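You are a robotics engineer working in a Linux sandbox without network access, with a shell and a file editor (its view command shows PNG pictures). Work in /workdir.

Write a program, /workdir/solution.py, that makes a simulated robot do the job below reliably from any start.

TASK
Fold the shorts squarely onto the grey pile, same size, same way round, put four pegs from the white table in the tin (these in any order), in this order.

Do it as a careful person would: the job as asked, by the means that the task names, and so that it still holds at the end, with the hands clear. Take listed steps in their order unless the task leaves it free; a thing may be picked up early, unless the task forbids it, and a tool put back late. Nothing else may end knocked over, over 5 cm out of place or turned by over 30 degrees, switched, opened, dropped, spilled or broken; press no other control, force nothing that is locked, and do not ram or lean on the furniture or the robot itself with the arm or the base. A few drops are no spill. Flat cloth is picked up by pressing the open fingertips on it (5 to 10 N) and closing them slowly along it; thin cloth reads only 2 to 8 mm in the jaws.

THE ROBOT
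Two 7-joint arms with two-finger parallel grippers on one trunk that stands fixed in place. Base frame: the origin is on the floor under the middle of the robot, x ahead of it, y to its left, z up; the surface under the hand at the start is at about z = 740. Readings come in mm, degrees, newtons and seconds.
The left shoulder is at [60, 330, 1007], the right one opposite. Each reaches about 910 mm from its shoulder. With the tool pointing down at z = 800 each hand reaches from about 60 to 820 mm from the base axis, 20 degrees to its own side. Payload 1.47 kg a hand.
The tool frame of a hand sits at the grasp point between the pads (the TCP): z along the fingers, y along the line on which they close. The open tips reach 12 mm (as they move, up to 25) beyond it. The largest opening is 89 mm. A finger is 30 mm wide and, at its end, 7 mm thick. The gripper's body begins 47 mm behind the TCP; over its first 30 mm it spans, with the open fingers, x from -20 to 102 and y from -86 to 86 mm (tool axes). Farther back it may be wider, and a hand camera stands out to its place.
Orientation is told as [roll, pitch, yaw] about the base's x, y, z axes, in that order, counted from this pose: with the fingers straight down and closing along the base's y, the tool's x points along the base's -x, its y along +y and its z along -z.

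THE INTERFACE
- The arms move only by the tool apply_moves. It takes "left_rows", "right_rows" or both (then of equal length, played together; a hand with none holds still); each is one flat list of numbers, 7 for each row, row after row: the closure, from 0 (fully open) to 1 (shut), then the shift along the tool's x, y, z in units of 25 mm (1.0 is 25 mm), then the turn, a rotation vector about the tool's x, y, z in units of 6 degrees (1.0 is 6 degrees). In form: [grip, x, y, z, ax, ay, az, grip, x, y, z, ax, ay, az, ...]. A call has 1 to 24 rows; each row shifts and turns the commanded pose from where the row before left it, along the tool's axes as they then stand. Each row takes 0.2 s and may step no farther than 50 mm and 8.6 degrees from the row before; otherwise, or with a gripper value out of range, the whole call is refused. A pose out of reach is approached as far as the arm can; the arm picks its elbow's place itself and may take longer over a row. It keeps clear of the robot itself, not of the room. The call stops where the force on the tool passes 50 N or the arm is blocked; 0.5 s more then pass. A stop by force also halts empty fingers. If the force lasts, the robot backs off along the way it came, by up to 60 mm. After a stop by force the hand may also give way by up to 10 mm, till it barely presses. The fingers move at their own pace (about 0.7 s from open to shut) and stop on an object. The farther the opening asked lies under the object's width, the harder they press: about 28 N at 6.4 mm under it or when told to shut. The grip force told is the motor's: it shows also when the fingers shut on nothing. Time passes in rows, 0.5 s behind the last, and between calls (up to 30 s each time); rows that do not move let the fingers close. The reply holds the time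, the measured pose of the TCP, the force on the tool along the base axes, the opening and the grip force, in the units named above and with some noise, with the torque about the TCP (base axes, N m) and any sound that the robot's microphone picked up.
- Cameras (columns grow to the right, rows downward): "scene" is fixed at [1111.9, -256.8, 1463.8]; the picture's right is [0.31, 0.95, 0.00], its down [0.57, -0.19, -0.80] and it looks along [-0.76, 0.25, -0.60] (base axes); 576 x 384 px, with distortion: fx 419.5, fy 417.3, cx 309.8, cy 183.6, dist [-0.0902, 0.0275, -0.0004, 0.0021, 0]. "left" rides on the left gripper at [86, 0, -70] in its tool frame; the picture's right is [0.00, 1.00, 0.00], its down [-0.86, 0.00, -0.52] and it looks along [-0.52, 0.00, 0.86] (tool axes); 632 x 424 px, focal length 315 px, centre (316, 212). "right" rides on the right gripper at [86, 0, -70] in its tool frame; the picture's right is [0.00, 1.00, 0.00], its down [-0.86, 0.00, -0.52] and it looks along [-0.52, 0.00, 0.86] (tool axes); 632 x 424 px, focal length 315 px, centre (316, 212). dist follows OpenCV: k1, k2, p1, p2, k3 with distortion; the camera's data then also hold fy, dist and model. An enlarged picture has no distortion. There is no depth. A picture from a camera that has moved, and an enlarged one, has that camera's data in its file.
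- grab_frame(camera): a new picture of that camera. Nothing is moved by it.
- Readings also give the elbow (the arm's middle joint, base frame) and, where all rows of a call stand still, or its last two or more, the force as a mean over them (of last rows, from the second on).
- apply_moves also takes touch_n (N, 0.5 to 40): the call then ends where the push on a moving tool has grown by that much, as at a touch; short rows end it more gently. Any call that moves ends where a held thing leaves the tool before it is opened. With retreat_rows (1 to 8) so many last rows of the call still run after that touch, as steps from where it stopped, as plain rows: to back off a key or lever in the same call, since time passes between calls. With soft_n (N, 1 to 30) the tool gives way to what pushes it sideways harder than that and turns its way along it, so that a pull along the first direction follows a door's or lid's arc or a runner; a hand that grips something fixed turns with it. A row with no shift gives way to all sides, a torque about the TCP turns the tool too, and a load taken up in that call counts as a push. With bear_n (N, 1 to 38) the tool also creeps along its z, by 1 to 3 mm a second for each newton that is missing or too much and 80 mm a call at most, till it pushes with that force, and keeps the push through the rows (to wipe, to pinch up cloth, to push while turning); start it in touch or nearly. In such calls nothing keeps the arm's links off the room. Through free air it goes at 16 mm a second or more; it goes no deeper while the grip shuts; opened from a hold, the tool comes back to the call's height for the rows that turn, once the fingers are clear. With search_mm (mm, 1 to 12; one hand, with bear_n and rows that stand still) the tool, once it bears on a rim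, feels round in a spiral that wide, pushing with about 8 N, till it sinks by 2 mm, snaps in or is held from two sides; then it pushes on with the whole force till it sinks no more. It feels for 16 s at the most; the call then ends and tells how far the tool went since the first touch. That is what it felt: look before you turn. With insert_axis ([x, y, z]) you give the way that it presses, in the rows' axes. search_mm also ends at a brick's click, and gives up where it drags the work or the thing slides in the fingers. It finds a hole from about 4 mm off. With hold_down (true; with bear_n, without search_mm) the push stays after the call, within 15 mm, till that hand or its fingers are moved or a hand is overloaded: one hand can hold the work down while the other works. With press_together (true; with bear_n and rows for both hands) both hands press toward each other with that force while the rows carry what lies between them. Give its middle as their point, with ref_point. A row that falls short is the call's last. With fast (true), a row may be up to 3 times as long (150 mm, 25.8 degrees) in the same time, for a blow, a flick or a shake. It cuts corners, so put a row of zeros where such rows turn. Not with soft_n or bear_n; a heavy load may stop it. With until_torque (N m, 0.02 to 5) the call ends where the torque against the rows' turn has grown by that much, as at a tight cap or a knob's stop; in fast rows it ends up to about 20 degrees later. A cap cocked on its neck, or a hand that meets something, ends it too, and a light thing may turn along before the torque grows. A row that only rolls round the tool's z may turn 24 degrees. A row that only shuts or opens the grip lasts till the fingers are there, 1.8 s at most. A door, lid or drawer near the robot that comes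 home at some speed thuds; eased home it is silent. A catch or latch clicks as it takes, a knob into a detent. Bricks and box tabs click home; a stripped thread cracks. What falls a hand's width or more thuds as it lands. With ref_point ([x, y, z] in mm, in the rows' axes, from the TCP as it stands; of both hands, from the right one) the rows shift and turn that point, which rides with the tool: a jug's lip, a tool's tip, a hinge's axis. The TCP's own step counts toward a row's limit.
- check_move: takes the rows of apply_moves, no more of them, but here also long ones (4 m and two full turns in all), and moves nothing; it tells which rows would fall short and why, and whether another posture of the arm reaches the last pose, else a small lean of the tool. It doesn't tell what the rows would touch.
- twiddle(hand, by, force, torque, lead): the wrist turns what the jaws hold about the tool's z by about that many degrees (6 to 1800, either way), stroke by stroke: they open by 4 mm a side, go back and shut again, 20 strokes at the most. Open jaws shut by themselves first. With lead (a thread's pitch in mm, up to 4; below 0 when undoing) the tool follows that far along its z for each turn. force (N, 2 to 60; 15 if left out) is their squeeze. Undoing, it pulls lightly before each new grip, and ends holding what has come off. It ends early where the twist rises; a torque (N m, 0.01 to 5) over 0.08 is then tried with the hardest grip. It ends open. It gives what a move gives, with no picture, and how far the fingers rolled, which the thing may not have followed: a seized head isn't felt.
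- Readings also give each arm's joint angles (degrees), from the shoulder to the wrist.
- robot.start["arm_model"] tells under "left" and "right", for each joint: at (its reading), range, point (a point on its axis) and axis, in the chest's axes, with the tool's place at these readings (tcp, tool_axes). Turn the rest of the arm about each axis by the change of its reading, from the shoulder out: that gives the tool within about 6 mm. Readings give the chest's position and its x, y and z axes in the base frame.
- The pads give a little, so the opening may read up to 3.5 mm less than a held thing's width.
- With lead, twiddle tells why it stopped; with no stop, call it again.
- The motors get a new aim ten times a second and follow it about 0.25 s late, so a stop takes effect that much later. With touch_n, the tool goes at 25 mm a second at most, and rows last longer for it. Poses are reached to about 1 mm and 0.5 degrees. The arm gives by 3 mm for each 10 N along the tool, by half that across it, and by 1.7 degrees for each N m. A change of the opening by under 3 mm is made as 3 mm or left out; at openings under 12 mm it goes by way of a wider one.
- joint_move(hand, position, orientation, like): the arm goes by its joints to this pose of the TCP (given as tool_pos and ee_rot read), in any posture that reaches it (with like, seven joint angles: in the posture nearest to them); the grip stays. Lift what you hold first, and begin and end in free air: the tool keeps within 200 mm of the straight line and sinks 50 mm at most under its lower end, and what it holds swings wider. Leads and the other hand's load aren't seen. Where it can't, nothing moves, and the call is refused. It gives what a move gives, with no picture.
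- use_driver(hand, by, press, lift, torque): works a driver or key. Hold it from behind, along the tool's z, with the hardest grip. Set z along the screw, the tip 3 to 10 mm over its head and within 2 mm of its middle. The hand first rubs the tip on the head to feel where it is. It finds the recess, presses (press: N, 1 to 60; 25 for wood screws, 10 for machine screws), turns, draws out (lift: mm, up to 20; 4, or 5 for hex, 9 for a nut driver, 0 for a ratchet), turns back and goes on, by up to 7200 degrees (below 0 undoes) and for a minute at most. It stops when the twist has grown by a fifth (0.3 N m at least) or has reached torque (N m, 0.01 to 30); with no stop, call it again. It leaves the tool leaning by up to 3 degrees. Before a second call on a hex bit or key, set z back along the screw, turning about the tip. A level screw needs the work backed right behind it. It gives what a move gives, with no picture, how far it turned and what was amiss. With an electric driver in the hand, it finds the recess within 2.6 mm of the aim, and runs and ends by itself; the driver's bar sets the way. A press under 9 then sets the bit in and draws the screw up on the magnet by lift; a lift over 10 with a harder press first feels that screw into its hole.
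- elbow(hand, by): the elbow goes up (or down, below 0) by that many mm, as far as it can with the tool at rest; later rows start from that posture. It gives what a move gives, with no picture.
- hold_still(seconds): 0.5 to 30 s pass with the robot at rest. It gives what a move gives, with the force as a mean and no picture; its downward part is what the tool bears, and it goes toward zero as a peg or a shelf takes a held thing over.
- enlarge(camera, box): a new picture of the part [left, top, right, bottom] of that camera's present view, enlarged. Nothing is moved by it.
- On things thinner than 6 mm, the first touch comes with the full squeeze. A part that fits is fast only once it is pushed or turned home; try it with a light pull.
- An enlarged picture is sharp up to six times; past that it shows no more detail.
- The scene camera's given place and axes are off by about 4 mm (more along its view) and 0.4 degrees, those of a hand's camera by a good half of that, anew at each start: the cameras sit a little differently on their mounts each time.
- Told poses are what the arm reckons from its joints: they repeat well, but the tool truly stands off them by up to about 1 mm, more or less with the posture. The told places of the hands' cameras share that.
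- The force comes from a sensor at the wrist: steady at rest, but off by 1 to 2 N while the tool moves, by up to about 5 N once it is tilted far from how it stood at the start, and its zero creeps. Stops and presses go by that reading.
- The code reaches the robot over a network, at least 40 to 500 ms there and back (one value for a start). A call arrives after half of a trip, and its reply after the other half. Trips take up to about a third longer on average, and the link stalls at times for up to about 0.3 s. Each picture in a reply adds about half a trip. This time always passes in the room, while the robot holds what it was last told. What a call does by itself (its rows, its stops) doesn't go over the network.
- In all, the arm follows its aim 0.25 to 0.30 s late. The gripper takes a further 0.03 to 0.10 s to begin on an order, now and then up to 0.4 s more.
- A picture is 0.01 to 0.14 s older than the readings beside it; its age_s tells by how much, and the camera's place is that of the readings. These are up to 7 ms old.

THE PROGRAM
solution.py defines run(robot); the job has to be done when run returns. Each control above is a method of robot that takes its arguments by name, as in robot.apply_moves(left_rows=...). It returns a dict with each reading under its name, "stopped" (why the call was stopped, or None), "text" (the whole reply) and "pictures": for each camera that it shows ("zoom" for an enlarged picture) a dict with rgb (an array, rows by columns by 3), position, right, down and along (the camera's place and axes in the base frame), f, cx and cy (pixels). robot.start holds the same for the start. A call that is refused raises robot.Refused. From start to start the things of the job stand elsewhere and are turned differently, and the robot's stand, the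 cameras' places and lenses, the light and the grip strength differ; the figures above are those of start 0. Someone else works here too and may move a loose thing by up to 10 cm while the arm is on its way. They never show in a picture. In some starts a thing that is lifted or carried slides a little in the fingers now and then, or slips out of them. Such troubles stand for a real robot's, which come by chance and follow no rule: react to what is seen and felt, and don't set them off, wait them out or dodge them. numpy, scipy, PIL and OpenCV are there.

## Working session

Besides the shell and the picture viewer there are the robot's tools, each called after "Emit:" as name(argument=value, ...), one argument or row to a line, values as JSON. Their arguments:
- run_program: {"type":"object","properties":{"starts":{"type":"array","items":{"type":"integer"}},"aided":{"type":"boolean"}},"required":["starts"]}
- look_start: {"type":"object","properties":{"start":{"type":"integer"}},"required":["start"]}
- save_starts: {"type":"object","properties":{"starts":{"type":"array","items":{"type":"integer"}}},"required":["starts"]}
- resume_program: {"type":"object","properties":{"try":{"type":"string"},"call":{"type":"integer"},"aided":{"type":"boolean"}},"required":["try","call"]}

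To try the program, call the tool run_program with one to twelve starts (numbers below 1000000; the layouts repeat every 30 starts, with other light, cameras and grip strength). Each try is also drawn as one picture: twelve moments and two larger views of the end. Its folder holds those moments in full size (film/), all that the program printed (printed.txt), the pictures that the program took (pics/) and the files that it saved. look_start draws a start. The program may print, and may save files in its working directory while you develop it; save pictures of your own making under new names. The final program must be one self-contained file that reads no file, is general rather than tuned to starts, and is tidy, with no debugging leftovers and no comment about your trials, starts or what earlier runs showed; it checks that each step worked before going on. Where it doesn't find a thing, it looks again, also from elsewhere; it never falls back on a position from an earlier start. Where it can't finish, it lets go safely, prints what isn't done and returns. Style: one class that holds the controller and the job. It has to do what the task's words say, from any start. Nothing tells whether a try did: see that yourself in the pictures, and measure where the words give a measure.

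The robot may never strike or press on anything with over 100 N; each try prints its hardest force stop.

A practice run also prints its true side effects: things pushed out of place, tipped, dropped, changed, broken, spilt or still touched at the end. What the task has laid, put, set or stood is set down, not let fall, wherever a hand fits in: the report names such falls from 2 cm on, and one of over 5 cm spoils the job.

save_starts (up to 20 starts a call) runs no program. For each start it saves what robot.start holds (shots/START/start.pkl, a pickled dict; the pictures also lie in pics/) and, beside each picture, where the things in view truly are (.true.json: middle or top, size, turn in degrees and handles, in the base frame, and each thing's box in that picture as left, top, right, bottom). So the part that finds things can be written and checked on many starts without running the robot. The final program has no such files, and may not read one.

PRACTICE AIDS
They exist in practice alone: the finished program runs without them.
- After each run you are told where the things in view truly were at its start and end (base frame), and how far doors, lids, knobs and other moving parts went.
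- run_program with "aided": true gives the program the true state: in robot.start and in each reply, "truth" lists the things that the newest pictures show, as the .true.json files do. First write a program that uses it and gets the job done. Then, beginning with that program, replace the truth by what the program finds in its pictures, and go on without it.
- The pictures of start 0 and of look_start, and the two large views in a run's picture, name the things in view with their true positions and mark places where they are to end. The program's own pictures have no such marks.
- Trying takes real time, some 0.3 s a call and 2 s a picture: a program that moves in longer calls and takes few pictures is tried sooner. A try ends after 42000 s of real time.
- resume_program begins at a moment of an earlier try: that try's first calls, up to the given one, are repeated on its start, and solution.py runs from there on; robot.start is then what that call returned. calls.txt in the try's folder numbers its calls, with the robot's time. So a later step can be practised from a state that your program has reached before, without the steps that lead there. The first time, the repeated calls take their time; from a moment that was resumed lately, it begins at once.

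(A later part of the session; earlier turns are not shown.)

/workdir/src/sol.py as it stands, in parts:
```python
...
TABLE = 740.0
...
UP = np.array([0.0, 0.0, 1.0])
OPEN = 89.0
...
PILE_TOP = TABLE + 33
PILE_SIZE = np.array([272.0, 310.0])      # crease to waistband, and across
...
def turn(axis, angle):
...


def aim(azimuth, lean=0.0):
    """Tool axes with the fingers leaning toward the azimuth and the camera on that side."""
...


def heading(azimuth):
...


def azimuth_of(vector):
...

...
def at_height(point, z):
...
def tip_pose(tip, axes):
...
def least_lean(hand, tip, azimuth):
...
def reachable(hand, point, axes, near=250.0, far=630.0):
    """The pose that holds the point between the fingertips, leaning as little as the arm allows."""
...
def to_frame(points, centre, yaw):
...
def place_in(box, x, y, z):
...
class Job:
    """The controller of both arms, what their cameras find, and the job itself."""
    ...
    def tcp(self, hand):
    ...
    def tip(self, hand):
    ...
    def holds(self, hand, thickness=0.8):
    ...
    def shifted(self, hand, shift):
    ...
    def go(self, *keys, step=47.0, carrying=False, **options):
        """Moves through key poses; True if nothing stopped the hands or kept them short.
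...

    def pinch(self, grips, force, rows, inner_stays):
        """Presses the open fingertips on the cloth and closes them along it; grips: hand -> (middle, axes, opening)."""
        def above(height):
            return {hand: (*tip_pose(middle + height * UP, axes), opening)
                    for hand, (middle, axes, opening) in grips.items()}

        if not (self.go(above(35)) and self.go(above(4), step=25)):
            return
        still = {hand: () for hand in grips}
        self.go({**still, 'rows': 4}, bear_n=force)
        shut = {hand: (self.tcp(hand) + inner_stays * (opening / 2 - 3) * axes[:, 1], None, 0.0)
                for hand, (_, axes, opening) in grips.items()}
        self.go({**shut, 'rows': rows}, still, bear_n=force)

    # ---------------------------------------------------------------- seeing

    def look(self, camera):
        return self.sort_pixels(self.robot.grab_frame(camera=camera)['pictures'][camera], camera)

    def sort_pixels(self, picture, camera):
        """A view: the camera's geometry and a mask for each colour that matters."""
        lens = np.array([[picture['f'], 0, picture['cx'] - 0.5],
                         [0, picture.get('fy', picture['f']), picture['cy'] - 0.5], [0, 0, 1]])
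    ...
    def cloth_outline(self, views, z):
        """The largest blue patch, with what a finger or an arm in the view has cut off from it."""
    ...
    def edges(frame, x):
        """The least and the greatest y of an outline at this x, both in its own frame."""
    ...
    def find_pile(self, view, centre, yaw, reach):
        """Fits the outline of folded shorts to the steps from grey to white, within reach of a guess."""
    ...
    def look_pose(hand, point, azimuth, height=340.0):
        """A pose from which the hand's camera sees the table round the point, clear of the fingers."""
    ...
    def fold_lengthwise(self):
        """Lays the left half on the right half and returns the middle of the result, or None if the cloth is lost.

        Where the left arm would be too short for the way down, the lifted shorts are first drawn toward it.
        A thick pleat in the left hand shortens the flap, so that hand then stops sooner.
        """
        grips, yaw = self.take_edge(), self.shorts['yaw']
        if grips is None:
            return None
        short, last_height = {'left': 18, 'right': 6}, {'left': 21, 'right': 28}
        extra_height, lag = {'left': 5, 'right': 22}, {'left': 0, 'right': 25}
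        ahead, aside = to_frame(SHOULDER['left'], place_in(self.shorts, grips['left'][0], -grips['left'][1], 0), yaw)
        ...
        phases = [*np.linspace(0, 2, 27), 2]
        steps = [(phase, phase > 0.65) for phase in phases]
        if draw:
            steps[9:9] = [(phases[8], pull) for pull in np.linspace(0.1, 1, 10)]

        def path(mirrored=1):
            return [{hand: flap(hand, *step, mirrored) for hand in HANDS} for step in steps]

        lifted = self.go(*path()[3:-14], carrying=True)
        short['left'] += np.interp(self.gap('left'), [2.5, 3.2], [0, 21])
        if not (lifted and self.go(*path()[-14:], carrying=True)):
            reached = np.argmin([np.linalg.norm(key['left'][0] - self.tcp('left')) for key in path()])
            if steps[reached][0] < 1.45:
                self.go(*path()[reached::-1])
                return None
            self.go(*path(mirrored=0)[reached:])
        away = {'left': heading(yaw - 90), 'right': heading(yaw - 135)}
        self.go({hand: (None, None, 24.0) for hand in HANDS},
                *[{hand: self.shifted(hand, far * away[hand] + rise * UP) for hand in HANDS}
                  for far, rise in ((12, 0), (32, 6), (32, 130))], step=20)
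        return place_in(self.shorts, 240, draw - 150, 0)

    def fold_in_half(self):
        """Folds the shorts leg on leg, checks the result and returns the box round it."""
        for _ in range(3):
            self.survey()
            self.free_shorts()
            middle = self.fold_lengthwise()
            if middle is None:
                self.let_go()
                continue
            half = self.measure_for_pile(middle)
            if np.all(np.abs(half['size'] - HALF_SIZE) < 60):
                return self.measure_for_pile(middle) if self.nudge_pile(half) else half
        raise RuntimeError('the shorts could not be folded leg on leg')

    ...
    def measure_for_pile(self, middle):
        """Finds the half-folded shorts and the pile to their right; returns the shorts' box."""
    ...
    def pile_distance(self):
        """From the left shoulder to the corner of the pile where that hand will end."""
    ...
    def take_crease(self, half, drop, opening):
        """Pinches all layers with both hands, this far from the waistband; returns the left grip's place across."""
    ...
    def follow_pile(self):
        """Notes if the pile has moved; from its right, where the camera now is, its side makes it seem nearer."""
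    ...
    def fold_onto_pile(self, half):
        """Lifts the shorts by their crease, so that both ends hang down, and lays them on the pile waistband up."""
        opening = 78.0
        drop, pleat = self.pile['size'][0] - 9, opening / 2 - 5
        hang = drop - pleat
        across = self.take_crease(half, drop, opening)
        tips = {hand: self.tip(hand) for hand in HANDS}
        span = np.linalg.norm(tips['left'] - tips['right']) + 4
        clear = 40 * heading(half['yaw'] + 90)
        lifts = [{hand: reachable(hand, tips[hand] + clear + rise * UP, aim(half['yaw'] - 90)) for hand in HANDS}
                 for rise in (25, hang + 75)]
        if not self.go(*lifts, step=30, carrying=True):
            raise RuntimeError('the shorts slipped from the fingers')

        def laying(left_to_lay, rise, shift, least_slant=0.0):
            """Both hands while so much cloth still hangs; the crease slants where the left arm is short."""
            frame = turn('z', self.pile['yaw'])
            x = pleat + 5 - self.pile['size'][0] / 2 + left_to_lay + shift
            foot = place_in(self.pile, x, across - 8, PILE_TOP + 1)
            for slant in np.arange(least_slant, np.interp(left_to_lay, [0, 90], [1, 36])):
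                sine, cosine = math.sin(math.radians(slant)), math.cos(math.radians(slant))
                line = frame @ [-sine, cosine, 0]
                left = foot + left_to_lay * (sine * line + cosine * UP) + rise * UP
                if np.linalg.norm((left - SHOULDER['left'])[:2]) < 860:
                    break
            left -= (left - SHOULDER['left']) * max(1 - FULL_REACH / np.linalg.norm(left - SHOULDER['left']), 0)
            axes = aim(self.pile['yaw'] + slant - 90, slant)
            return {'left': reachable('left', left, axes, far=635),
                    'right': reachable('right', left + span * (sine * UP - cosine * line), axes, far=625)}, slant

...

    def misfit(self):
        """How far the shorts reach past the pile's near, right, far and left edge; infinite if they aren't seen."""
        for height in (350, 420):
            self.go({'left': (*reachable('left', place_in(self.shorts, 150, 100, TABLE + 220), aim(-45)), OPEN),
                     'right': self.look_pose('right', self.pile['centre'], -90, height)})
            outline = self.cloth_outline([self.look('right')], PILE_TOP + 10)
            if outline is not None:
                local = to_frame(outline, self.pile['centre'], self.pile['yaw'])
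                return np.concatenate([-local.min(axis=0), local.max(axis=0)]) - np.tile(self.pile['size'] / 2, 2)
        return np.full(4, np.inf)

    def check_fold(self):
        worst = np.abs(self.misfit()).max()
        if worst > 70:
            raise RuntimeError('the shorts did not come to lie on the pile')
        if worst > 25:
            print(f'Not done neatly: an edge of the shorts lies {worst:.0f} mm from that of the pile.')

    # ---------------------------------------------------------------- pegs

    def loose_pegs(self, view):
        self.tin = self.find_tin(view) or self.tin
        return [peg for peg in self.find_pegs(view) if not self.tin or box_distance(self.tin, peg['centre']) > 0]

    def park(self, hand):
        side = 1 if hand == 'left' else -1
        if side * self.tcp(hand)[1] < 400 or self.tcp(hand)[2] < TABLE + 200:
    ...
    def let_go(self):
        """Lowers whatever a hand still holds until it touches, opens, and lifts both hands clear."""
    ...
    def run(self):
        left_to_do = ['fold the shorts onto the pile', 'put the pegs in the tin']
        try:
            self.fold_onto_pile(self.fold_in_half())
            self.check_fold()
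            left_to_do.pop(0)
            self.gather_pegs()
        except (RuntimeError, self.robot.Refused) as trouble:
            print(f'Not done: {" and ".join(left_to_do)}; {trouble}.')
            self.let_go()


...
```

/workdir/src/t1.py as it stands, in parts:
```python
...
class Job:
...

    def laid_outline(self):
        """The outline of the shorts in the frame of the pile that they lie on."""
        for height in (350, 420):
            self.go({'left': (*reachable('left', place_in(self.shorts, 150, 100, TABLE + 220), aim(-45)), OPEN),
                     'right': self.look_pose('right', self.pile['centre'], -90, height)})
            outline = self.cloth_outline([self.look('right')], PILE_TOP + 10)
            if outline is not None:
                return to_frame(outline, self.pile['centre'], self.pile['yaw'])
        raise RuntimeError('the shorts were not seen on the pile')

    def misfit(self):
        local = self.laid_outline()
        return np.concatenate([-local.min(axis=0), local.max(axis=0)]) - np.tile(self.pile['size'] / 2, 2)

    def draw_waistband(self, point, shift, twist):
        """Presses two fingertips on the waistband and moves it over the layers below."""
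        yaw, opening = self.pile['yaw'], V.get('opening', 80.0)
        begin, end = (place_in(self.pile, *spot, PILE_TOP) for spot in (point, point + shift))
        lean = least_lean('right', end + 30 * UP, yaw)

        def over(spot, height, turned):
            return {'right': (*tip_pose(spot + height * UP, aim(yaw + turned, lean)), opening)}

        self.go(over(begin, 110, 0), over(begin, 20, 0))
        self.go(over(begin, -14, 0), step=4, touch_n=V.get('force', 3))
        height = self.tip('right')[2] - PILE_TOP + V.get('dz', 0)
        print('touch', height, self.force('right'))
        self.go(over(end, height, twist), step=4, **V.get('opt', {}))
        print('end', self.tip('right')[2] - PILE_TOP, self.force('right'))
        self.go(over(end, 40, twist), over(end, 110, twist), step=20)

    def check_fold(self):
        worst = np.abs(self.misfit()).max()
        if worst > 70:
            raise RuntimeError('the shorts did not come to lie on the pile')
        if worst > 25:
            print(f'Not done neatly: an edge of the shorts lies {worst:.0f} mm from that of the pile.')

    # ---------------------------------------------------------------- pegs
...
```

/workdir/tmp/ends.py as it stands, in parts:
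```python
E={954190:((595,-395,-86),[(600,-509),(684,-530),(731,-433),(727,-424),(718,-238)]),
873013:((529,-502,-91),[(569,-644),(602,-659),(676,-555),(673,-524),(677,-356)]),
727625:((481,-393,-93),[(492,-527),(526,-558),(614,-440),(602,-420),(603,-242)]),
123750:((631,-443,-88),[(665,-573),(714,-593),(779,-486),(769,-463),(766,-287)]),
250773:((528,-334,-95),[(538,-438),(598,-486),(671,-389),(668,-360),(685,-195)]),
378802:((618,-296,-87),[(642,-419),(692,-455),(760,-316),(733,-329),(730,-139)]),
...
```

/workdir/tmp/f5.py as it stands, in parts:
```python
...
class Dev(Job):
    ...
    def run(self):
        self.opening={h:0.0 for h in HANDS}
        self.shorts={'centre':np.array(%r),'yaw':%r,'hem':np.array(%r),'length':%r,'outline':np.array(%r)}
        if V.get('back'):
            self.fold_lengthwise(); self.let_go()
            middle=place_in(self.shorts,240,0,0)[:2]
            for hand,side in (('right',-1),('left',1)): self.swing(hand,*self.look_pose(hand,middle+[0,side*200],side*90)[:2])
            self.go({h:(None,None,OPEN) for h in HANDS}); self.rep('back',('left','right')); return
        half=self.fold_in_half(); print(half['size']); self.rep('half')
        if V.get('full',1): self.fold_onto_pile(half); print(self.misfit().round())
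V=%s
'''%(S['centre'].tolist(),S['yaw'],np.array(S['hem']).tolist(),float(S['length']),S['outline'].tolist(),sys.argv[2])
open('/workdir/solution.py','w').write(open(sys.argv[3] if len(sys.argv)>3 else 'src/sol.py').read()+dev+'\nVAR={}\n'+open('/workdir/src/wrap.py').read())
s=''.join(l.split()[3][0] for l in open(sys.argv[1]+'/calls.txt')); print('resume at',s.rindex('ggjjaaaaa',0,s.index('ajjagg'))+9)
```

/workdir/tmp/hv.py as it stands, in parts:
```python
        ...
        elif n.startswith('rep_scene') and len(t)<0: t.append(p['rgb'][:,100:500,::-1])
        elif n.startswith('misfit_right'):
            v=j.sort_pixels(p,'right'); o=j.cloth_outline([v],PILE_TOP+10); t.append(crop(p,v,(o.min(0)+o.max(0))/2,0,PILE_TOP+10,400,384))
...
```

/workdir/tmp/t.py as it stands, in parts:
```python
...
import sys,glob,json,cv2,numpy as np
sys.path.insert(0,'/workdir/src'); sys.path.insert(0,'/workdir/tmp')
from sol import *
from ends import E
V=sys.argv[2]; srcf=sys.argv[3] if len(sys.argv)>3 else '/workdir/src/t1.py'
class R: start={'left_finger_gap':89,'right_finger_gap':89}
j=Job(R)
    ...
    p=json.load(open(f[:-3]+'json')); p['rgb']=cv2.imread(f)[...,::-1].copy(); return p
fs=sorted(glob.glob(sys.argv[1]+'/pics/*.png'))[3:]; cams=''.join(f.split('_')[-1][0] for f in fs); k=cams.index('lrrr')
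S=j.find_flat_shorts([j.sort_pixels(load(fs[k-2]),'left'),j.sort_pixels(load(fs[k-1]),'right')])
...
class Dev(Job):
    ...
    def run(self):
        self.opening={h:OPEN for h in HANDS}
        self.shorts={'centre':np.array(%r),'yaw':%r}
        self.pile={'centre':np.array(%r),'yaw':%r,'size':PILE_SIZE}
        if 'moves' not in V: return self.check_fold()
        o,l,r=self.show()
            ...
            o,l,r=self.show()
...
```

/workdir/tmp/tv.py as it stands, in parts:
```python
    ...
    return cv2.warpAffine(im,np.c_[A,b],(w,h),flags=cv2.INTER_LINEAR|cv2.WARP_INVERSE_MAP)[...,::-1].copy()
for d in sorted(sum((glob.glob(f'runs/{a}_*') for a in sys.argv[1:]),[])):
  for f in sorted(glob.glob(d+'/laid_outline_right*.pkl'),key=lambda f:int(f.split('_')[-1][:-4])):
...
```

```bash
cd /workdir; python - <<'E'
s=open('src/sol_v12.py').read()
def rep(old,new):
    global s
    assert s.count(old)==1,(s.count(old),old)
    s=s.replace(old,new)
rep(s[s.index("    def pinch(self, grips"):s.index("    # ---------------------------------------------------------------- seeing")],'''    def press(self, grips, force):
        """Sets the open fingertips on the cloth with this force; grips: hand -> (middle, axes, opening)."""
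        def above(height):
            return {hand: (*tip_pose(middle + height * UP, axes), opening)
                    for hand, (middle, axes, opening) in grips.items()}

        down = self.go(above(35)) and self.go(above(4), step=25)
        if down:
            self.go({**dict.fromkeys(grips, ()), 'rows': 4}, bear_n=force)
        return down

    def pinch(self, grips, force, rows, inner_stays):
        """Presses the fingertips on the cloth and closes them along it."""
        if self.press(grips, force):
            shut = {hand: (self.tcp(hand) + inner_stays * (opening / 2 - 3) * axes[:, 1], None, 0.0)
                    for hand, (_, axes, opening) in grips.items()}
            self.go({**shut, 'rows': rows}, dict.fromkeys(grips, ()), bear_n=force)

''')
rep('''        """Lays the left half on the right half and returns the middle of the result, or None if the cloth is lost.

        Where the left''','''        """Lays the left half on the right half; None if the cloth is lost on the way up.

        Returns the middle of the result and, if the hem's corner slipped out, how far short of its place.
        Where the left''')
rep('''        lifted = self.go(*path()[3:-14], carrying=True)
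''','''        lifted, dropped_short = self.go(*path()[3:-14], carrying=True), 0.0
''')
rep('''            if steps[reached][0] < 1.45:
                self.go(*path()[reached::-1])
                return None
''','''            if steps[reached][0] < 0.95:
                self.go(*path()[reached:1:-1])
                return None
            if not self.holds('right'):
                dropped_short = (2 - steps[reached][0]) * grips['right'][1]
''')
rep('''        return place_in(self.shorts, 240, draw - 150, 0)

''','''        return place_in(self.shorts, 240, draw - 150, 0), dropped_short

    def sweep_leg(self, half, inset):
        """Brushes a leg that fell in pleats out to its edge, the fingertips just above the cloth that lies flat."""
        def over(from_edge, height):
            spots = {hand: place_in(half, x, self.edges(half, x)[0] + from_edge, TABLE + height)
                     for hand, x in (('left', 40), ('right', -170))}
            return {hand: (*reachable(hand, spot, aim(half['yaw'] - 90), 185, 635), 30.0)
                    for hand, spot in spots.items()}

        self.go(over(inset, 110), over(inset, 35))
        self.go(*[over(from_edge, 13) for from_edge in np.linspace(inset, 18, 4)], step=15)
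        self.go(over(18, 130))

''')
rep('''            middle = self.fold_lengthwise()
            if middle is None:
                self.let_go()
                continue
            half = self.measure_for_pile(middle)
''','''            laid = self.fold_lengthwise()
            if laid is None:
                self.let_go()
                continue
            middle, dropped_short = laid
            half = self.measure_for_pile(middle)
            if dropped_short > 45:
                self.sweep_leg(half, min(dropped_short + 80, 210))
                half = self.measure_for_pile(middle)
''')
rep('''        across = self.take_crease(half, drop, opening)
''','''        across = self.take_crease(half, drop, opening) - np.interp(self.pile_distance(), [720, 780], [8, 11])
''')
rep("across - 8, PILE_TOP + 1)","across, PILE_TOP + 1)")
rep(s[s.index("    def misfit(self):"):s.index("    # ---------------------------------------------------------------- pegs")],'''    def laid_outline(self):
        """The outline of the laid shorts in the frame of the pile."""
        for height in (350, 420):
            self.go({'left': (*reachable('left', place_in(self.shorts, 150, 100, TABLE + 220), aim(-45)), OPEN),
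                     'right': self.look_pose('right', self.pile['centre'], -90, height)})
            outline = self.cloth_outline([self.look('right')], PILE_TOP + 10)
            if outline is not None:
                return to_frame(outline, self.pile['centre'], self.pile['yaw'])
        raise RuntimeError('the shorts were not seen on the pile')

    def draw_waistband(self, point, shift, twist):
        """Presses two fingertips on the waistband and moves them; it follows by about half as much."""
        begin, end = (place_in(self.pile, *spot, PILE_TOP) for spot in (point, point + shift))
        axes = aim(self.pile['yaw'], least_lean('right', end + 30 * UP, self.pile['yaw']))
        self.go({'right': reachable('right', begin + 110 * UP, axes)})
        if self.press({'right': (begin, axes, 80.0)}, 7):
            pose = tip_pose(at_height(end, self.tip('right')[2]), turn('z', twist) @ axes)
            self.go({'right': pose}, step=4, bear_n=7)
        self.go({'right': self.shifted('right', 100 * UP)}, step=20)

    def square_up(self):
        """Measures the shorts against the pile and draws their waistband into place; the crease rolls after it."""
        for strokes_left in (2, 1, 0):
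            outline = self.laid_outline()
            overhang = np.array([-outline.min(axis=0), outline.max(axis=0)]) - self.pile['size'] / 2
            left, right = (outline[np.argmax(outline @ heading(side)[:2])] for side in (45, -15))
            error = np.array([0.7 * (overhang[0, 0] - overhang[1, 0]), self.pile['size'][1] / 2 + 2 - left[1]])
            if not (strokes_left and 8 < np.abs(error).max() < 50):
                break
            self.draw_waistband((left + right) / 2 - [28, 0], np.clip(2 * error, -35, 35),
                                np.clip(90 - azimuth_of(left - right), -6, 6))
        worst = np.abs(overhang).max()
        if worst > 70:
            raise RuntimeError('the shorts did not come to lie on the pile')
        if worst > 25 or overhang.max() > 18:
            print(f'Not done neatly: an edge of the shorts lies {worst:.0f} mm from that of the pile.')

''')
rep("self.check_fold()","self.square_up()")
open('src/sol.py','w').write(s)
E
python -m pyflakes src/sol.py; awk 'length>120' src/sol.py
cat > tmp/sq.py <<'E'
import sys,glob,json,cv2,numpy as np
sys.path.insert(0,'/workdir/src'); sys.path.insert(0,'/workdir/tmp')
from sol import *
from ends import E
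class R: start={'left_finger_gap':89,'right_finger_gap':89}
def load(f):
    p=json.load(open(f[:-3]+'json')); p['rgb']=cv2.imread(f)[...,::-1].copy(); return p
for d in sorted(sum((glob.glob(f'runs/{a}_*') for a in sys.argv[1:]),[])):
    st=int(d.split('start')[1])
    if st not in E: continue
    j=Job(R); (x,y,a),pts=E[st]
    fs=sorted(glob.glob(d+'/pics/*.png'))[3:]; cams=''.join(f.split('_')[-1][0] for f in fs); k=cams.index('lrrr')
    j.pile=j.find_pile(j.sort_pixels(load(fs[k+1]),'right'),np.array([x,y]),a+90,130)
    j.look=lambda c:j.sort_pixels(load(fs[k+2]),'right'); j.follow_pile()
    o=to_frame(j.cloth_outline([j.sort_pixels(load(fs[k+3]),'right')],PILE_TOP+10),j.pile['centre'],j.pile['yaw'])
    ov=np.array([-o.min(0),o.max(0)])-PILE_SIZE/2
    l,r=(o[np.argmax(o@heading(s)[:2])] for s in (45,-15))
    e=np.array([.7*(ov[0,0]-ov[1,0]),157-l[1]])
    P=to_frame(np.array(pts),np.array([x,y]),a+90)
    print(d[5:].ljust(16),'n,r,f,l',ov.ravel().round().astype(int),'L',l.round(),'trueL',P[4].round(),'R',r.round(),'err',e.round(),'*' if np.abs(e).max()>8 else '','ang %.0f'%(azimuth_of(l-r)-90),'pile err',to_frame(j.pile['centre'],np.array([x,y]),a+90).round())
E
python tmp/sq.py 050 054 055 065
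```

```text
050_start142610  n,r,f,l [ 7 -1  4  1] L [126. 156.] trueL [129. 155.] R [140. -34.] err [2. 1.]  ang 4 pile err [-0. -1.]
050_start178013  n,r,f,l [ 0 -4  4 -1] L [138. 154.] trueL [137. 149.] R [139. -48.] err [-3.  3.]  ang 0 pile err [-0. -1.]
050_start200176  n,r,f,l [ 9 -8 -3  6] L [123. 160.] trueL [120. 159.] R [133. -35.] err [ 8. -3.]  ang 3 pile err [-2.  1.]
050_start5301    n,r,f,l [2 3 1 3] L [132. 152.] trueL [131. 154.] R [137. -37.] err [1. 5.]  ang 1 pile err [-0. -1.]
050_start594084  n,r,f,l [11  8  2  0] L [124. 155.] trueL [125. 155.] R [138. -39.] err [6. 2.]  ang 4 pile err [-1.  2.]
050_start723655  n,r,f,l [  5 -15   8  27] L [113. 181.] trueL [114. 185.] R [144.  -6.] err [ -2. -24.] * ang 9 pile err [2. 2.]
050_start828061  n,r,f,l [ 2  1 11 -6] L [146. 141.] trueL [145. 141.] R [137. -56.] err [-6. 16.] * ang -3 pile err [-0. -2.]
050_start841575  n,r,f,l [ 6  0  7 21] L [124. 174.] trueL [125. 168.] R [143. -28.] err [ -0. -17.] * ang 5 pile err [-1.  1.]
050_start867122  n,r,f,l [2 3 5 0] L [126. 153.] trueL [125. 146.] R [141. -27.] err [-2.  4.]  ang 5 pile err [ 1. -8.]
050_start962689  n,r,f,l [ 1  9 14 -4] L [145. 143.] trueL [144. 135.] R [150. -35.] err [-9. 14.] * ang 2 pile err [ 1. -2.]
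054_start747925  n,r,f,l [-3 -3  8  0] L [141. 155.] trueL [140. 151.] R [141. -44.] err [-8.  2.]  ang -0 pile err [ 2. -1.]
054_start777055  n,r,f,l [  3 -14  -8  17] L [111. 171.] trueL [110. 169.] R [  98. -126.] err [  8. -14.] * ang -3 pile err [-0. -1.]
055_start240458  n,r,f,l [ 0 -3  6  4] L [136. 152.] trueL [133. 139.] R [142. -16.] err [-4.  5.]  ang 2 pile err [3. 1.]
055_start361541  n,r,f,l [10 -7  0 -6] L [129. 148.] trueL [123. 143.] R [136. -34.] err [6. 9.] * ang 2 pile err [-1.  1.]
055_start412547  n,r,f,l [1 0 2 8] L [132. 163.] trueL [133. 157.] R [136. -39.] err [-1. -6.]  ang 1 pile err [-1.  5.]
055_start513848  n,r,f,l [ 4  5 12 -3] L [147. 137.] trueL [140. 129.] R [142. -36.] err [-5. 20.] * ang -2 pile err [-1. -1.]
055_start612343  n,r,f,l [ 0  5  4 11] L [126. 165.] trueL [126. 161.] R [140. -12.] err [-3. -8.] * ang 5 pile err [3. 5.]
055_start707453  n,r,f,l [-1  5  3 11] L [128. 165.] trueL [125. 160.] R [137. -38.] err [-3. -8.] * ang 3 pile err [ 1. -1.]
055_start754134  n,r,f,l [1 8 2 4] L [135. 153.] trueL [135. 144.] R [137. -49.] err [-1.  4.]  ang 0 pile err [ 2. -1.]
055_start856282  n,r,f,l [ -1   4   2 -14] L [133. 141.] trueL [130. 135.] R [134. -62.] err [-2. 16.] * ang 0 pile err [1. 3.]
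065_start14183   n,r,f,l [ 3  8  4 12] L [123. 167.] trueL [123. 162.] R [138. -35.] err [ -1. -10.] * ang 4 pile err [-6.  0.]
065_start162194  n,r,f,l [ 41  12 -17  16] L [117. 138.] trueL [112. 117.] R [106. -27.] err [41. 19.] * ang -4 pile err [ 1. -1.]
065_start164595  n,r,f,l [ 3  2  3 -9] L [130. 140.] trueL [129. 127.] R [138. -26.] err [ 0. 17.] * ang 3 pile err [-1. -2.]
065_start383929  n,r,f,l [-4 12 10  5] L [140. 158.] trueL [139. 154.] R [144. -44.] err [-10.  -1.] * ang 1 pile err [2. 4.]
065_start417982  n,r,f,l [ 3 -3 10 12] L [128. 166.] trueL [124. 164.] R [145. -32.] err [-5. -9.] * ang 5 pile err [-3.  2.]
065_start524199  n,r,f,l [20 -7 -7 16] L [106. 170.] trueL [108. 160.] R [129. -33.] err [ 19. -13.] * ang 6 pile err [-1.  0.]
065_start671722  n,r,f,l [8 5 5 2] L [130. 156.] trueL [126. 157.] R [140. -31.] err [2. 1.]  ang 3 pile err [0. 1.]
065_start672900  n,r,f,l [-4 -4  4 19] L [115. 173.] trueL [110. 168.] R [140.  -0.] err [ -6. -16.] * ang 8 pile err [-1.  2.]
065_start731440  n,r,f,l [8 0 3 1] L [124. 156.] trueL [120. 156.] R [138. -29.] err [4. 1.]  ang 4 pile err [-2.  3.]
065_start872689  n,r,f,l [ 0  4 13  7] L [134. 162.] trueL [137. 150.] R [149. -12.] err [-9. -5.] * ang 5 pile err [-1.  3.]
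065_start906293  n,r,f,l [-1 -2  5 11] L [121. 165.] trueL [118. 162.] R [141. -13.] err [-4. -8.] * ang 6 pile err [ 2. -0.]
065_start911950  n,r,f,l [ 1  6  2 -2] L [131. 151.] trueL [126. 138.] R [137. -22.] err [-0.  6.]  ang 2 pile err [-1.  2.]
python3.13: No module named pyflakes
```

```bash
cd /workdir; python - <<'E'
s=open('src/sol.py').read()
old='''            left, right = (outline[np.argmax(outline @ heading(side)[:2])] for side in (45, -15))
'''
new='''            waist = outline[outline[:, 1] > outline[:, 1].max() - 230]
            left, right = (waist[np.argmax(waist @ heading(side)[:2])] for side in (45, -20))
'''
assert old in s
s=s.replace(old,new).replace("8 < np.abs(error).max() < 50","9 < np.abs(error).max() < 50")
open('src/sol.py','w').write(s)
E
sed -i 's/return self.check_fold()/return self.square_up()/; s#/workdir/src/t1.py#/workdir/src/sol.py#' tmp/t.py; python tmp/t.py runs/050_start962689 "{}"
```

```text
resume at 55 pile [ 595 -451] 4.2 (594, -449, 4)
```

Emit:
resume_program(
  try="050_start962689",
  call=55,
  aided=true,
)

```text
start 962689: the program ran to its end; ended at 138 s after 11 calls; force stops 0; side effects: none; picture: runs/085_start962689/film.png
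truly, at the start (base frame, mm): blue shorts middle [563.0, 20.0, 742.0], its own corners (two of the hem, then the upper outer ends) [[326.0, 338.0, 744.0], [325.0, -298.0, 745.0], [805.0, -179.0, 746.0], [804.0, 215.0, 750.0]], the middle of its top edge [805.0, 20.0, 742.0], 100% lying open; peg middle [378.0, 407.0, 748.0], turned -92.0 degrees; peg tin top [560.0, 377.0, 744.0], turned -90.0 degrees; peg middle [438.0, 407.0, 748.0], turned 89.0 degrees; peg middle [376.0, -333.0, 748.0], turned -16.0 degrees; peg middle [358.0, -417.0, 748.0], turned 150.0 degrees; tin middle [560.0, 377.0, 763.0], turned -90.0 degrees
truly, at the end (base frame, mm): blue shorts middle [587.0, -442.0, 781.0], its own corners (two of the hem, then the upper outer ends) [[629.0, -596.0, 779.0], [683.0, -604.0, 751.0], [740.0, -503.0, 770.0], [736.0, -451.0, 803.0]], the middle of its top edge [727.0, -304.0, 777.0], 32% lying open; peg middle [378.0, 407.0, 748.0], turned -92.0 degrees; peg tin top [562.0, 403.0, 744.0], turned -90.0 degrees; peg middle [438.0, 407.0, 748.0], turned 89.0 degrees; peg middle [376.0, -333.0, 748.0], turned -16.0 degrees; peg middle [358.0, -417.0, 748.0], turned 150.0 degrees; folded grey shorts middle [594.0, -449.0, 764.0], turned -86.0 degrees; folded grey shorts middle [599.0, -443.0, 748.0], turned -89.0 degrees; tin middle [562.0, 403.0, 762.0], turned -90.0 degrees
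```

```bash
cd /workdir; python tmp/t.py runs/050_start723655 "{}"
```

```text
resume at 56 pile [ 625 -599] 1.9 (623, -601, 2)
```

```bash
cd /workdir; ls runs | tail -3; python tmp/t.py runs/050_start723655 "{}"
```

```text
083_start672900
084_start524199
085_start962689
resume at 56 pile [ 625 -599] 1.9 (623, -601, 2)
```

Emit:
resume_program(
  try="050_start723655",
  call=56,
  aided=true,
)

```text
start 723655: the program ran to its end; ended at 154 s after 20 calls; force stops 0; side effects: none; picture: runs/086_start723655/film.png
truly, at the start (base frame, mm): blue shorts middle [613.0, -130.0, 742.0], its own corners (two of the hem, then the upper outer ends) [[375.0, 188.0, 745.0], [375.0, -447.0, 745.0], [855.0, -328.0, 746.0], [854.0, 65.0, 750.0]], the middle of its top edge [855.0, -130.0, 742.0], 100% lying open; peg middle [487.0, 227.0, 748.0], turned 67.0 degrees; peg tin top [610.0, 227.0, 744.0], turned -90.0 degrees; peg middle [391.0, -579.0, 748.0], turned -165.0 degrees; peg middle [399.0, 251.0, 748.0], turned -19.0 degrees; peg middle [414.0, -508.0, 748.0], turned 10.0 degrees; tin middle [610.0, 227.0, 763.0], turned -90.0 degrees; folded grey shorts middle [623.0, -601.0, 764.0], turned -88.0 degrees; folded grey shorts middle [629.0, -595.0, 748.0], turned -90.0 degrees
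truly, at the end (base frame, mm): blue shorts middle [608.0, -572.0, 781.0], its own corners (two of the hem, then the upper outer ends) [[661.0, -738.0, 773.0], [710.0, -724.0, 768.0], [768.0, -614.0, 773.0], [744.0, -631.0, 789.0]], the middle of its top edge [746.0, -437.0, 787.0], 31% lying open; peg middle [487.0, 227.0, 748.0], turned 67.0 degrees; peg tin top [613.0, 254.0, 744.0], turned -90.0 degrees; peg middle [391.0, -579.0, 748.0], turned -165.0 degrees; peg middle [465.0, 304.0, 748.0], turned -22.0 degrees; peg middle [414.0, -508.0, 748.0], turned 10.0 degrees; folded grey shorts middle [623.0, -601.0, 764.0], turned -88.0 degrees; folded grey shorts middle [629.0, -595.0, 748.0], turned -90.0 degrees; tin middle [613.0, 254.0, 762.0], turned -90.0 degrees
```

```bash
cd /workdir; cp src/sol.py solution.py; python tmp/tv.py 085 086; grep -v '^      T' runs/086_*/log.txt | cut -c1-200
```

```text
085_start962689 pile [594.0, -449.0, 764.0] -86.0 n,r,f,l [ -3.   7.  12. -10.] size [ 9. -3.] top 802.0 [[25, -149], [77, -161], [142, -65], [144, -32]] [144. 135.]
085_start962689 pile [594.0, -449.0, 764.0] -86.0 n,r,f,l [-4.  7. 11. -9.] size [ 6. -2.] top 804.0 [[25, -149], [78, -161], [142, -64], [142, -12]] [143. 135.]
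086_start723655 pile [623.0, -601.0, 764.0] -88.0 n,r,f,l [  1. -19.   8.  26.] size [9. 6.] top 809.0 [[33, -138], [83, -125], [148, -6], [131, 4]] [114. 185.]
086_start723655 pile [623.0, -601.0, 764.0] -88.0 n,r,f,l [  0. -20.   4.  14.] size [ 4. -5.] top 805.0 [[33, -138], [83, -125], [146, -14], [123, -19]] [121. 172.]
086_start723655 pile [623.0, -601.0, 764.0] -88.0 n,r,f,l [  1. -20.   3.  11.] size [ 4. -9.] top 803.0 [[33, -138], [83, -126], [144, -18], [120, -34]] [129. 160.]
start None {}
[1] square_up>laid_outline t=122.8  | l [535,-25,957] f=[0,0,0] gap=88.7 q=[31,24,8,83,-4,73,-6] | r [626,-563,1083] f=[1,0,1] gap=88.7 q=[-6,24,-12,67,-16,83,74]
[2] square_up>laid_outline pic right
[3] square_up>draw_waistband t=126.2  | r [722,-508,881] f=[0,0,1] gap=88.7 q=[-20,50,10,54,-8,76,-14]
[4] square_up>draw_waistband>press t=127.2  | r [723,-506,807] f=[0,0,0] gap=80.3 q=[-20,53,9,60,-8,68,-13]
[5] square_up>draw_waistband>press t=128.3  | r [722,-505,777] f=[-1,0,1] gap=80.3 q=[-20,55,9,62,-8,63,-13]
[6] square_up>draw_waistband>press t=130.0  | r [723,-506,770] f=[-1,1,4] gap=78.9 q=[-20,55,9,63,-8,62,-13]
[7] square_up>draw_waistband t=132.4  | r [721,-538,768] f=[1,4,6] gap=81.5 q=[-22,58,8,58,-6,64,-11]
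[8] square_up>draw_waistband t=133.7 stopped in row 4 (right hand): the held thing left the tool; the commanded pose is now the | r [718,-540,823] f=[0,0,0] gap=80.0 q=[-22,54,8,56,-6,71,-11]
[9] square_up>draw_waistband t=135.3  | r [721,-537,869] f=[0,0,0] gap=80.0 q=[-21,53,8,50,-6,78,-12]
[10] square_up>laid_outline t=138.8  | l [534,-26,957] f=[0,0,0] gap=88.7 q=[30,24,8,83,-3,73,-6] | r [625,-565,1083] f=[0,0,1] gap=88.7 q=[-6,24,-13,66,-16,84,74]
[11] square_up>laid_outline pic right
[12] square_up>draw_waistband t=142.1  | r [725,-517,880] f=[0,0,0] gap=88.7 q=[-19,51,7,53,-6,76,-15]
[13] square_up>draw_waistband>press t=143.3  | r [726,-517,808] f=[0,0,0] gap=80.0 q=[-19,55,7,57,-6,69,-15]
[14] square_up>draw_waistband>press t=144.4  | r [726,-517,777] f=[0,0,1] gap=80.0 q=[-19,57,6,59,-6,65,-15]
[15] square_up>draw_waistband>press t=145.8  | r [727,-517,769] f=[-2,1,5] gap=80.9 q=[-19,57,6,59,-6,64,-15]
[16] square_up>draw_waistband t=147.9  | r [729,-540,768] f=[-1,4,7] gap=81.5 q=[-20,60,6,54,-5,66,-12]
[17] square_up>draw_waistband t=149.1 stopped in row 3 (right hand): the held thing left the tool; the commanded pose is now the | r [727,-542,820] f=[0,0,0] gap=79.5 q=[-20,57,5,51,-4,72,-12]
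[18] square_up>draw_waistband t=150.6  | r [728,-540,867] f=[0,0,0] gap=79.5 q=[-20,57,5,43,-4,80,-13]
[19] square_up>laid_outline t=154.0  | l [534,-26,957] f=[0,0,0] gap=88.7 q=[30,24,8,83,-3,73,-6] | r [625,-562,1084] f=[0,0,1] gap=88.7 q=[-3,24,-16,68,-15,83,74]
[20] square_up>laid_outline pic right
```

View /workdir/tmp/a.png

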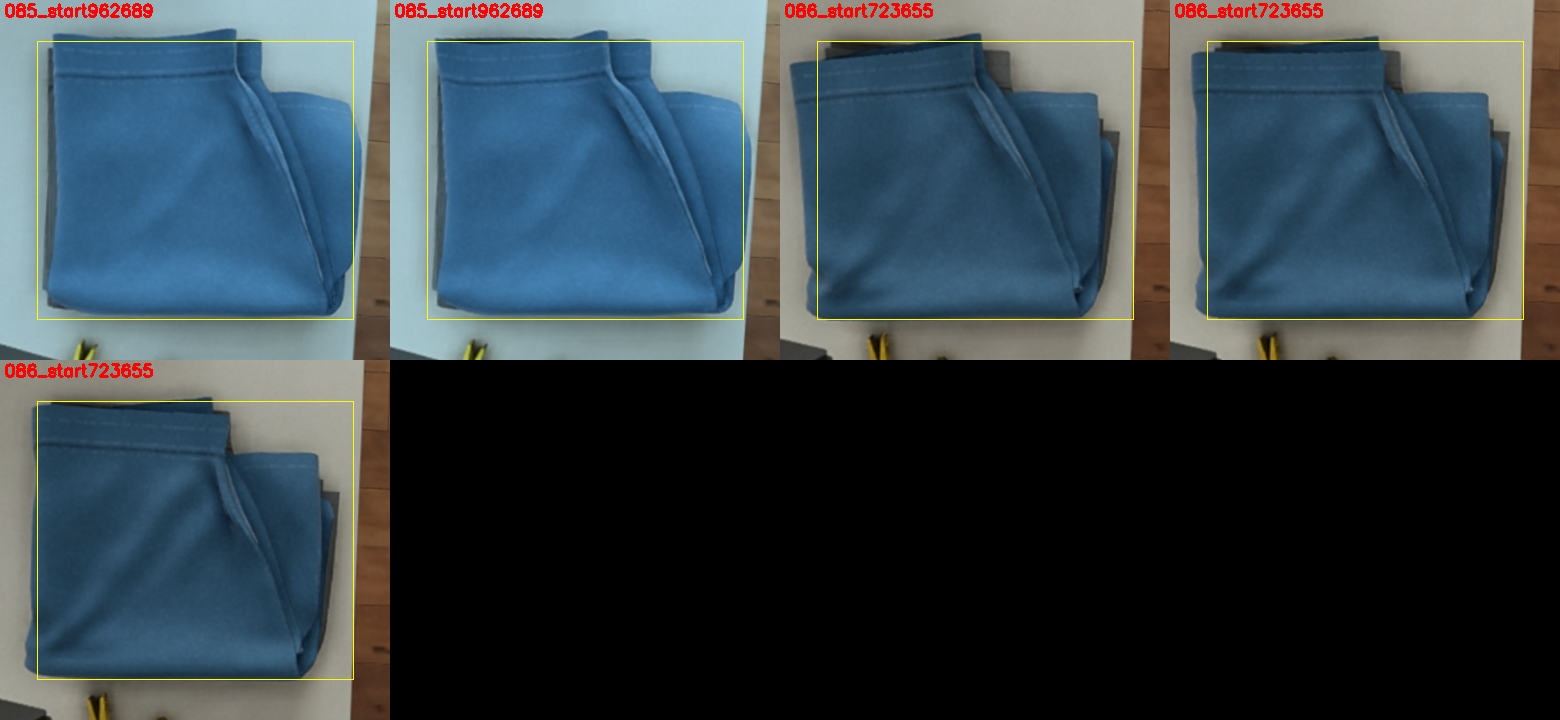

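```bash
cd /workdir; python - <<'E'
s=open('src/sol.py').read()
old=s[s.index("    def draw_waistband(self"):s.index("        worst = np.abs(overhang).max()")]
new='''    def draw_waistband(self, point, shift):
        """Presses two fingertips on the waistband and swings them about the crease; it follows half the way."""
        begin, end = (place_in(self.pile, *spot, PILE_TOP) for spot in (point, point + shift))
        axes = aim(self.pile['yaw'], least_lean('right', end + 30 * UP, self.pile['yaw']))
        self.go({'right': reachable('right', begin + 110 * UP, axes)})
        if self.press({'right': (begin, axes, 80.0)}, 7):
            pose = tip_pose(at_height(end, self.tip('right')[2]), turn('z', shift[1] / 6) @ axes)
            self.go({'right': pose}, step=4, bear_n=7)
        self.go({'right': self.shifted('right', 100 * UP)}, step=20)

    def square_up(self):
        """Measures the shorts against the pile; pulling the waistband takes in what hangs over near and left."""
        for strokes_left in (2, 1, 0):
            outline = self.laid_outline()
            overhang = np.array([-outline.min(axis=0), outline.max(axis=0)]) - self.pile['size'] / 2
            corner = outline[np.argmax(outline.sum(axis=1))]
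            error = np.array([0.7 * (overhang[0, 0] - overhang[1, 0]), corner[1] - self.pile['size'][1] / 2 - 2])
            if not (strokes_left and 10 < error.max() < 50):
                break
            self.draw_waistband(corner - [16, 85], np.clip(2 * error, 0, 35) * [1, -1])
'''
s=s.replace(old,new)
open('src/sol.py','w').write(s)
E
awk 'length>120' src/sol.py; sed -i 's/print(self.misfit().round())/self.square_up()/' tmp/f5.py tmp/h.py tmp/res.py; python tmp/f5.py runs/065_start162194 "dict(full=1)"
```

```text
resume at 29
```

Emit:
resume_program(
  try="065_start162194",
  call=29,
  aided=true,
)

```text
start 162194: the program ran to its end; ended at 144 s after 37 calls; force stops 0; side effects: none; picture: runs/087_start162194/film.png
truly, at the start (base frame, mm): blue shorts middle [463.0, 70.0, 742.0], its own corners (two of the hem, then the upper outer ends) [[225.0, 388.0, 745.0], [225.0, -248.0, 745.0], [705.0, -128.0, 746.0], [704.0, 265.0, 750.0]], the middle of its top edge [705.0, 70.0, 742.0], 100% lying open; peg middle [247.0, -280.0, 748.0], turned -13.0 degrees; peg tin top [460.0, 427.0, 744.0], turned -90.0 degrees; peg middle [211.0, 457.0, 748.0], turned 98.0 degrees; peg middle [239.0, -461.0, 748.0], turned 45.0 degrees; peg middle [293.0, 405.0, 748.0], turned -178.0 degrees; tin middle [460.0, 427.0, 763.0], turned -90.0 degrees; folded grey shorts middle [477.0, -402.0, 764.0], turned -88.0 degrees; folded grey shorts middle [482.0, -395.0, 748.0], turned -91.0 degrees
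truly, at the end (base frame, mm): blue shorts middle [462.0, -392.0, 781.0], its own corners (two of the hem, then the upper outer ends) [[502.0, -559.0, 769.0], [544.0, -571.0, 760.0], [608.0, -457.0, 775.0], [614.0, -424.0, 794.0]], the middle of its top edge [601.0, -258.0, 774.0], 32% lying open; peg middle [247.0, -280.0, 748.0], turned -13.0 degrees; peg tin top [463.0, 456.0, 744.0], turned -90.0 degrees; peg middle [211.0, 457.0, 748.0], turned 98.0 degrees; peg middle [239.0, -461.0, 748.0], turned 45.0 degrees; peg middle [293.0, 409.0, 748.0], turned 175.0 degrees; folded grey shorts middle [477.0, -402.0, 764.0], turned -88.0 degrees; folded grey shorts middle [482.0, -395.0, 748.0], turned -91.0 degrees; tin middle [463.0, 456.0, 762.0], turned -90.0 degrees
truly, parts that move: kitchen scale tare button slides from 0 (shut) to 2 (open) mm: -0 at the start, -0 to -0 on the way, -0 at the end
[480.46772901 328.47865917]
half top 764.0 [[16, -314], [-6, -322], [470, -196], [461, -178]] [467.0, 2.0] [(88.8, 0.1), (88.5, 0.0)]
```

```bash
cd /workdir; cp src/sol.py solution.py; sed -i "s/n.startswith('misfit_right')/n.startswith(('misfit_right','laid_outline_right'))/" tmp/hv.py; python tmp/tv.py 087; python tmp/hv.py 087; grep -v '^      T' runs/087_*/log.txt | cut -c1-250 | sed -n 4,32p
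```

```text
087_start162194 pile [477.0, -402.0, 764.0] -88.0 n,r,f,l [ 2. 14.  2. -5.] size [4. 8.] top 803.0 [[20, -158], [61, -171], [129, -60], [136, -27]] [129. 140.]
   = corner_grip [85, 39, [246.5, 372.5, 743.0]]
[1] fold_in_half>fold_lengthwise>take_edge t=62.2  | l [608,262,779] f=[0,0,0] gap=2.4 q=[-26,34,37,107,-26,48,5] | r [260,369,780] f=[0,0,-1] gap=8.7 q=[30,62,52,90,-82,21,36]
[2] fold_in_half>fold_lengthwise t=65.6  | l [612,76,942] f=[0,0,0] gap=2.4 q=[-4,33,41,79,-22,76,19] | r [256,95,1063] f=[0,0,-1] gap=8.7 q=[-55,52,127,137,-45,42,40]
[3] fold_in_half>fold_lengthwise t=70.5 stopped in row 20 (right hand): the held thing left the tool; the commanded pose is now th | l [613,-57,809] f=[0,0,0] gap=2.4 q=[15,54,34,66,-29,68,37] | r [265,-135,838] f=[0,0,0] gap=0.0 q=[-98,26,154,157,-3
[4] fold_in_half>fold_lengthwise t=73.8  | l [611,-105,759] f=[0,0,0] gap=2.4 q=[24,65,31,52,-30,69,40] | r [269,-224,767] f=[0,0,0] gap=0.0 q=[-110,28,129,167,-32,44,134]
[5] fold_in_half>fold_lengthwise t=77.2  | l [606,-137,889] f=[0,0,0] gap=24.3 q=[28,58,31,44,-27,77,40] | r [247,-246,897] f=[0,0,0] gap=24.0 q=[-119,55,147,160,-24,80,134]
[6] fold_in_half>measure_for_pile JM t=81.1  | r [504,-360,1073] f=[0,0,0] gap=24.0 q=[6,-6,1,103,-22,86,100]
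[7] fold_in_half>measure_for_pile JM t=84.0  | l [473,-39,1073] f=[0,0,0] gap=24.3 q=[0,5,36,95,16,68,-58]
[8] fold_in_half>measure_for_pile t=85.7  | l [473,-40,1073] f=[0,0,0] gap=88.8 q=[0,5,36,96,16,68,-58] | r [504,-360,1073] f=[0,0,0] gap=88.8 q=[6,-6,1,103,-22,86,100]
[9] fold_in_half>measure_for_pile pic left
[10] fold_in_half>measure_for_pile pic right
   = find_pile {'centre': [477.5, -402.6], 'yaw': 2.1, 'size': [272.0, 310.0]}
   = measure_for_pile {'centre': [463.2, -71.7], 'yaw': 0.6, 'size': [478.9, 340.2]}
[11] fold_in_half>sweep_leg t=90.2  | l [503,-21,771] f=[0,0,0] gap=30.0 q=[15,34,26,104,-20,47,-38] | r [293,-62,772] f=[0,0,0] gap=30.0 q=[23,-3,26,152,2,30,137]
[12] fold_in_half>sweep_leg t=93.9  | l [505,-179,750] f=[0,0,0] gap=30.0 q=[35,56,23,67,-22,61,-30] | r [295,-218,750] f=[0,1,0] gap=30.0 q=[18,-14,9,170,6,26,111]
[13] fold_in_half>sweep_leg t=95.3  | l [504,-178,867] f=[0,0,0] gap=30.0 q=[35,49,25,61,-19,74,-32] | r [294,-220,866] f=[0,0,0] gap=30.0 q=[18,-39,8,163,6,56,110]
[14] fold_in_half>measure_for_pile JM t=97.7  | r [505,-360,1073] f=[0,0,1] gap=30.0 q=[7,-6,1,103,-22,86,100]
[15] fold_in_half>measure_for_pile JM t=99.7  | l [474,-39,1073] f=[0,-1,0] gap=30.0 q=[4,5,33,96,16,68,-58]
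[16] fold_in_half>measure_for_pile t=101.1  | l [474,-40,1073] f=[0,0,0] gap=88.8 q=[4,5,33,95,16,68,-58] | r [504,-360,1073] f=[0,0,0] gap=88.5 q=[7,-6,1,104,-22,86,100]
[17] fold_in_half>measure_for_pile pic left
[18] fold_in_half>measure_for_pile pic right
   = find_pile {'centre': [477.5, -402.6], 'yaw': 1.5, 'size': [272.0, 310.0]}
   = measure_for_pile {'centre': [463.1, -81.6], 'yaw': 0.6, 'size': [480.5, 328.5]}
[19] rep pic scene
[20] _onto_pile>take_crease>pinch>pinch>press t=105.4  | l [438,56,780] f=[0,0,0] gap=77.7 q=[6,16,30,128,-13,38,-44] | r [441,-178,781] f=[0,0,0] gap=77.7 q=[14,5,8,141,-1,34,112]
[21] _onto_pile>take_crease>pinch>pinch>press t=106.8  | l [440,57,751] f=[0,0,0] gap=77.7 q=[8,21,27,129,-16,34,-42] | r [442,-178,751] f=[0,0,0] gap=77.7 q=[14,10,7,142,-2,28,113]
[22] _onto_pile>take_crease>pinch>pinch>press t=108.4  | l [440,57,739] f=[0,0,4] gap=78.0 q=[9,22,26,129,-18,32,-40] | r [442,-178,736] f=[0,0,2] gap=78.0 q=[15,13,7,141,-4,26,114]
[23] fold_onto_pile>take_crease>pinch>pinch t=114.5  | l [442,55,746] f=[1,-1,9] gap=10.5 q=[9,22,26,129,-18,33,-40] | r [446,-176,746] f=[1,2,10] gap=8.1 q=[14,11,7,141,-3,27,114]
   = take_crease 138.0
```

View /workdir/tmp/a.png

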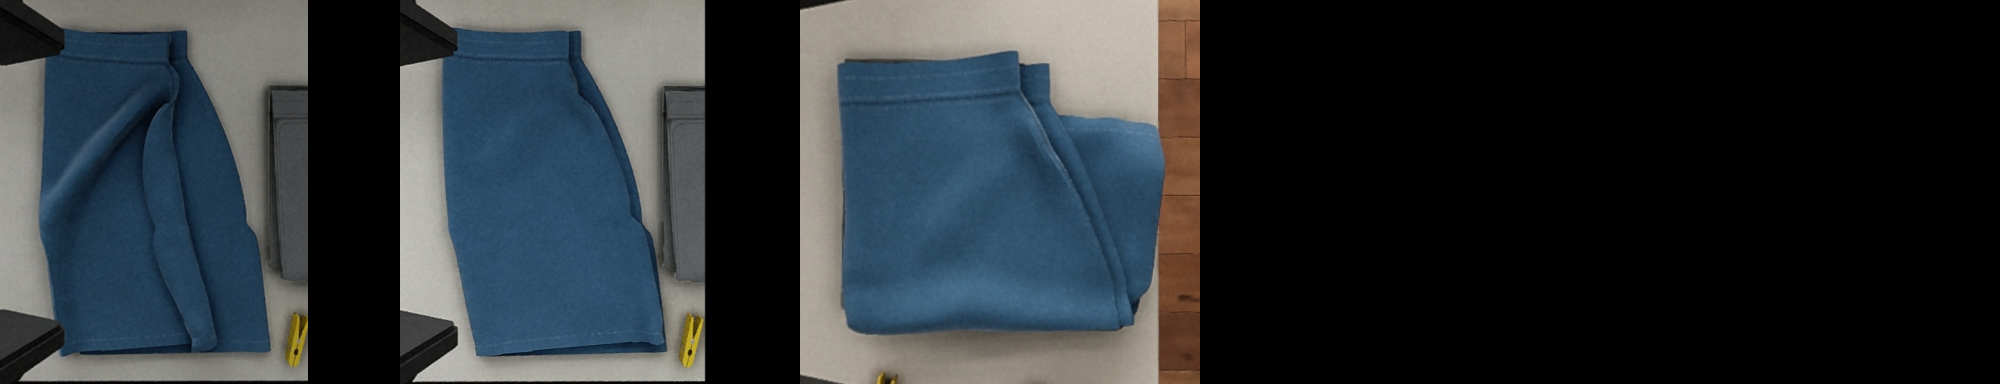

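```bash
cd /workdir; cp src/sol.py src/sol_v13.py; cp src/sol.py solution.py; python -c "import ast;ast.parse(open('solution.py').read())"; diff src/sol_v12.py solution.py | grep -c '^[<>]'; python -c "
import random; r=random.SystemRandom(); s=[r.randrange(1000,1000000) for _ in range(12)]; print(s,[x%30 for x in s])"
```

```text
95
[461584, 248647, 583551, 862321, 792119, 716569, 713489, 23582, 312583, 704466, 186119, 909101] [4, 7, 21, 1, 29, 19, 29, 2, 13, 6, 29, 11]
```

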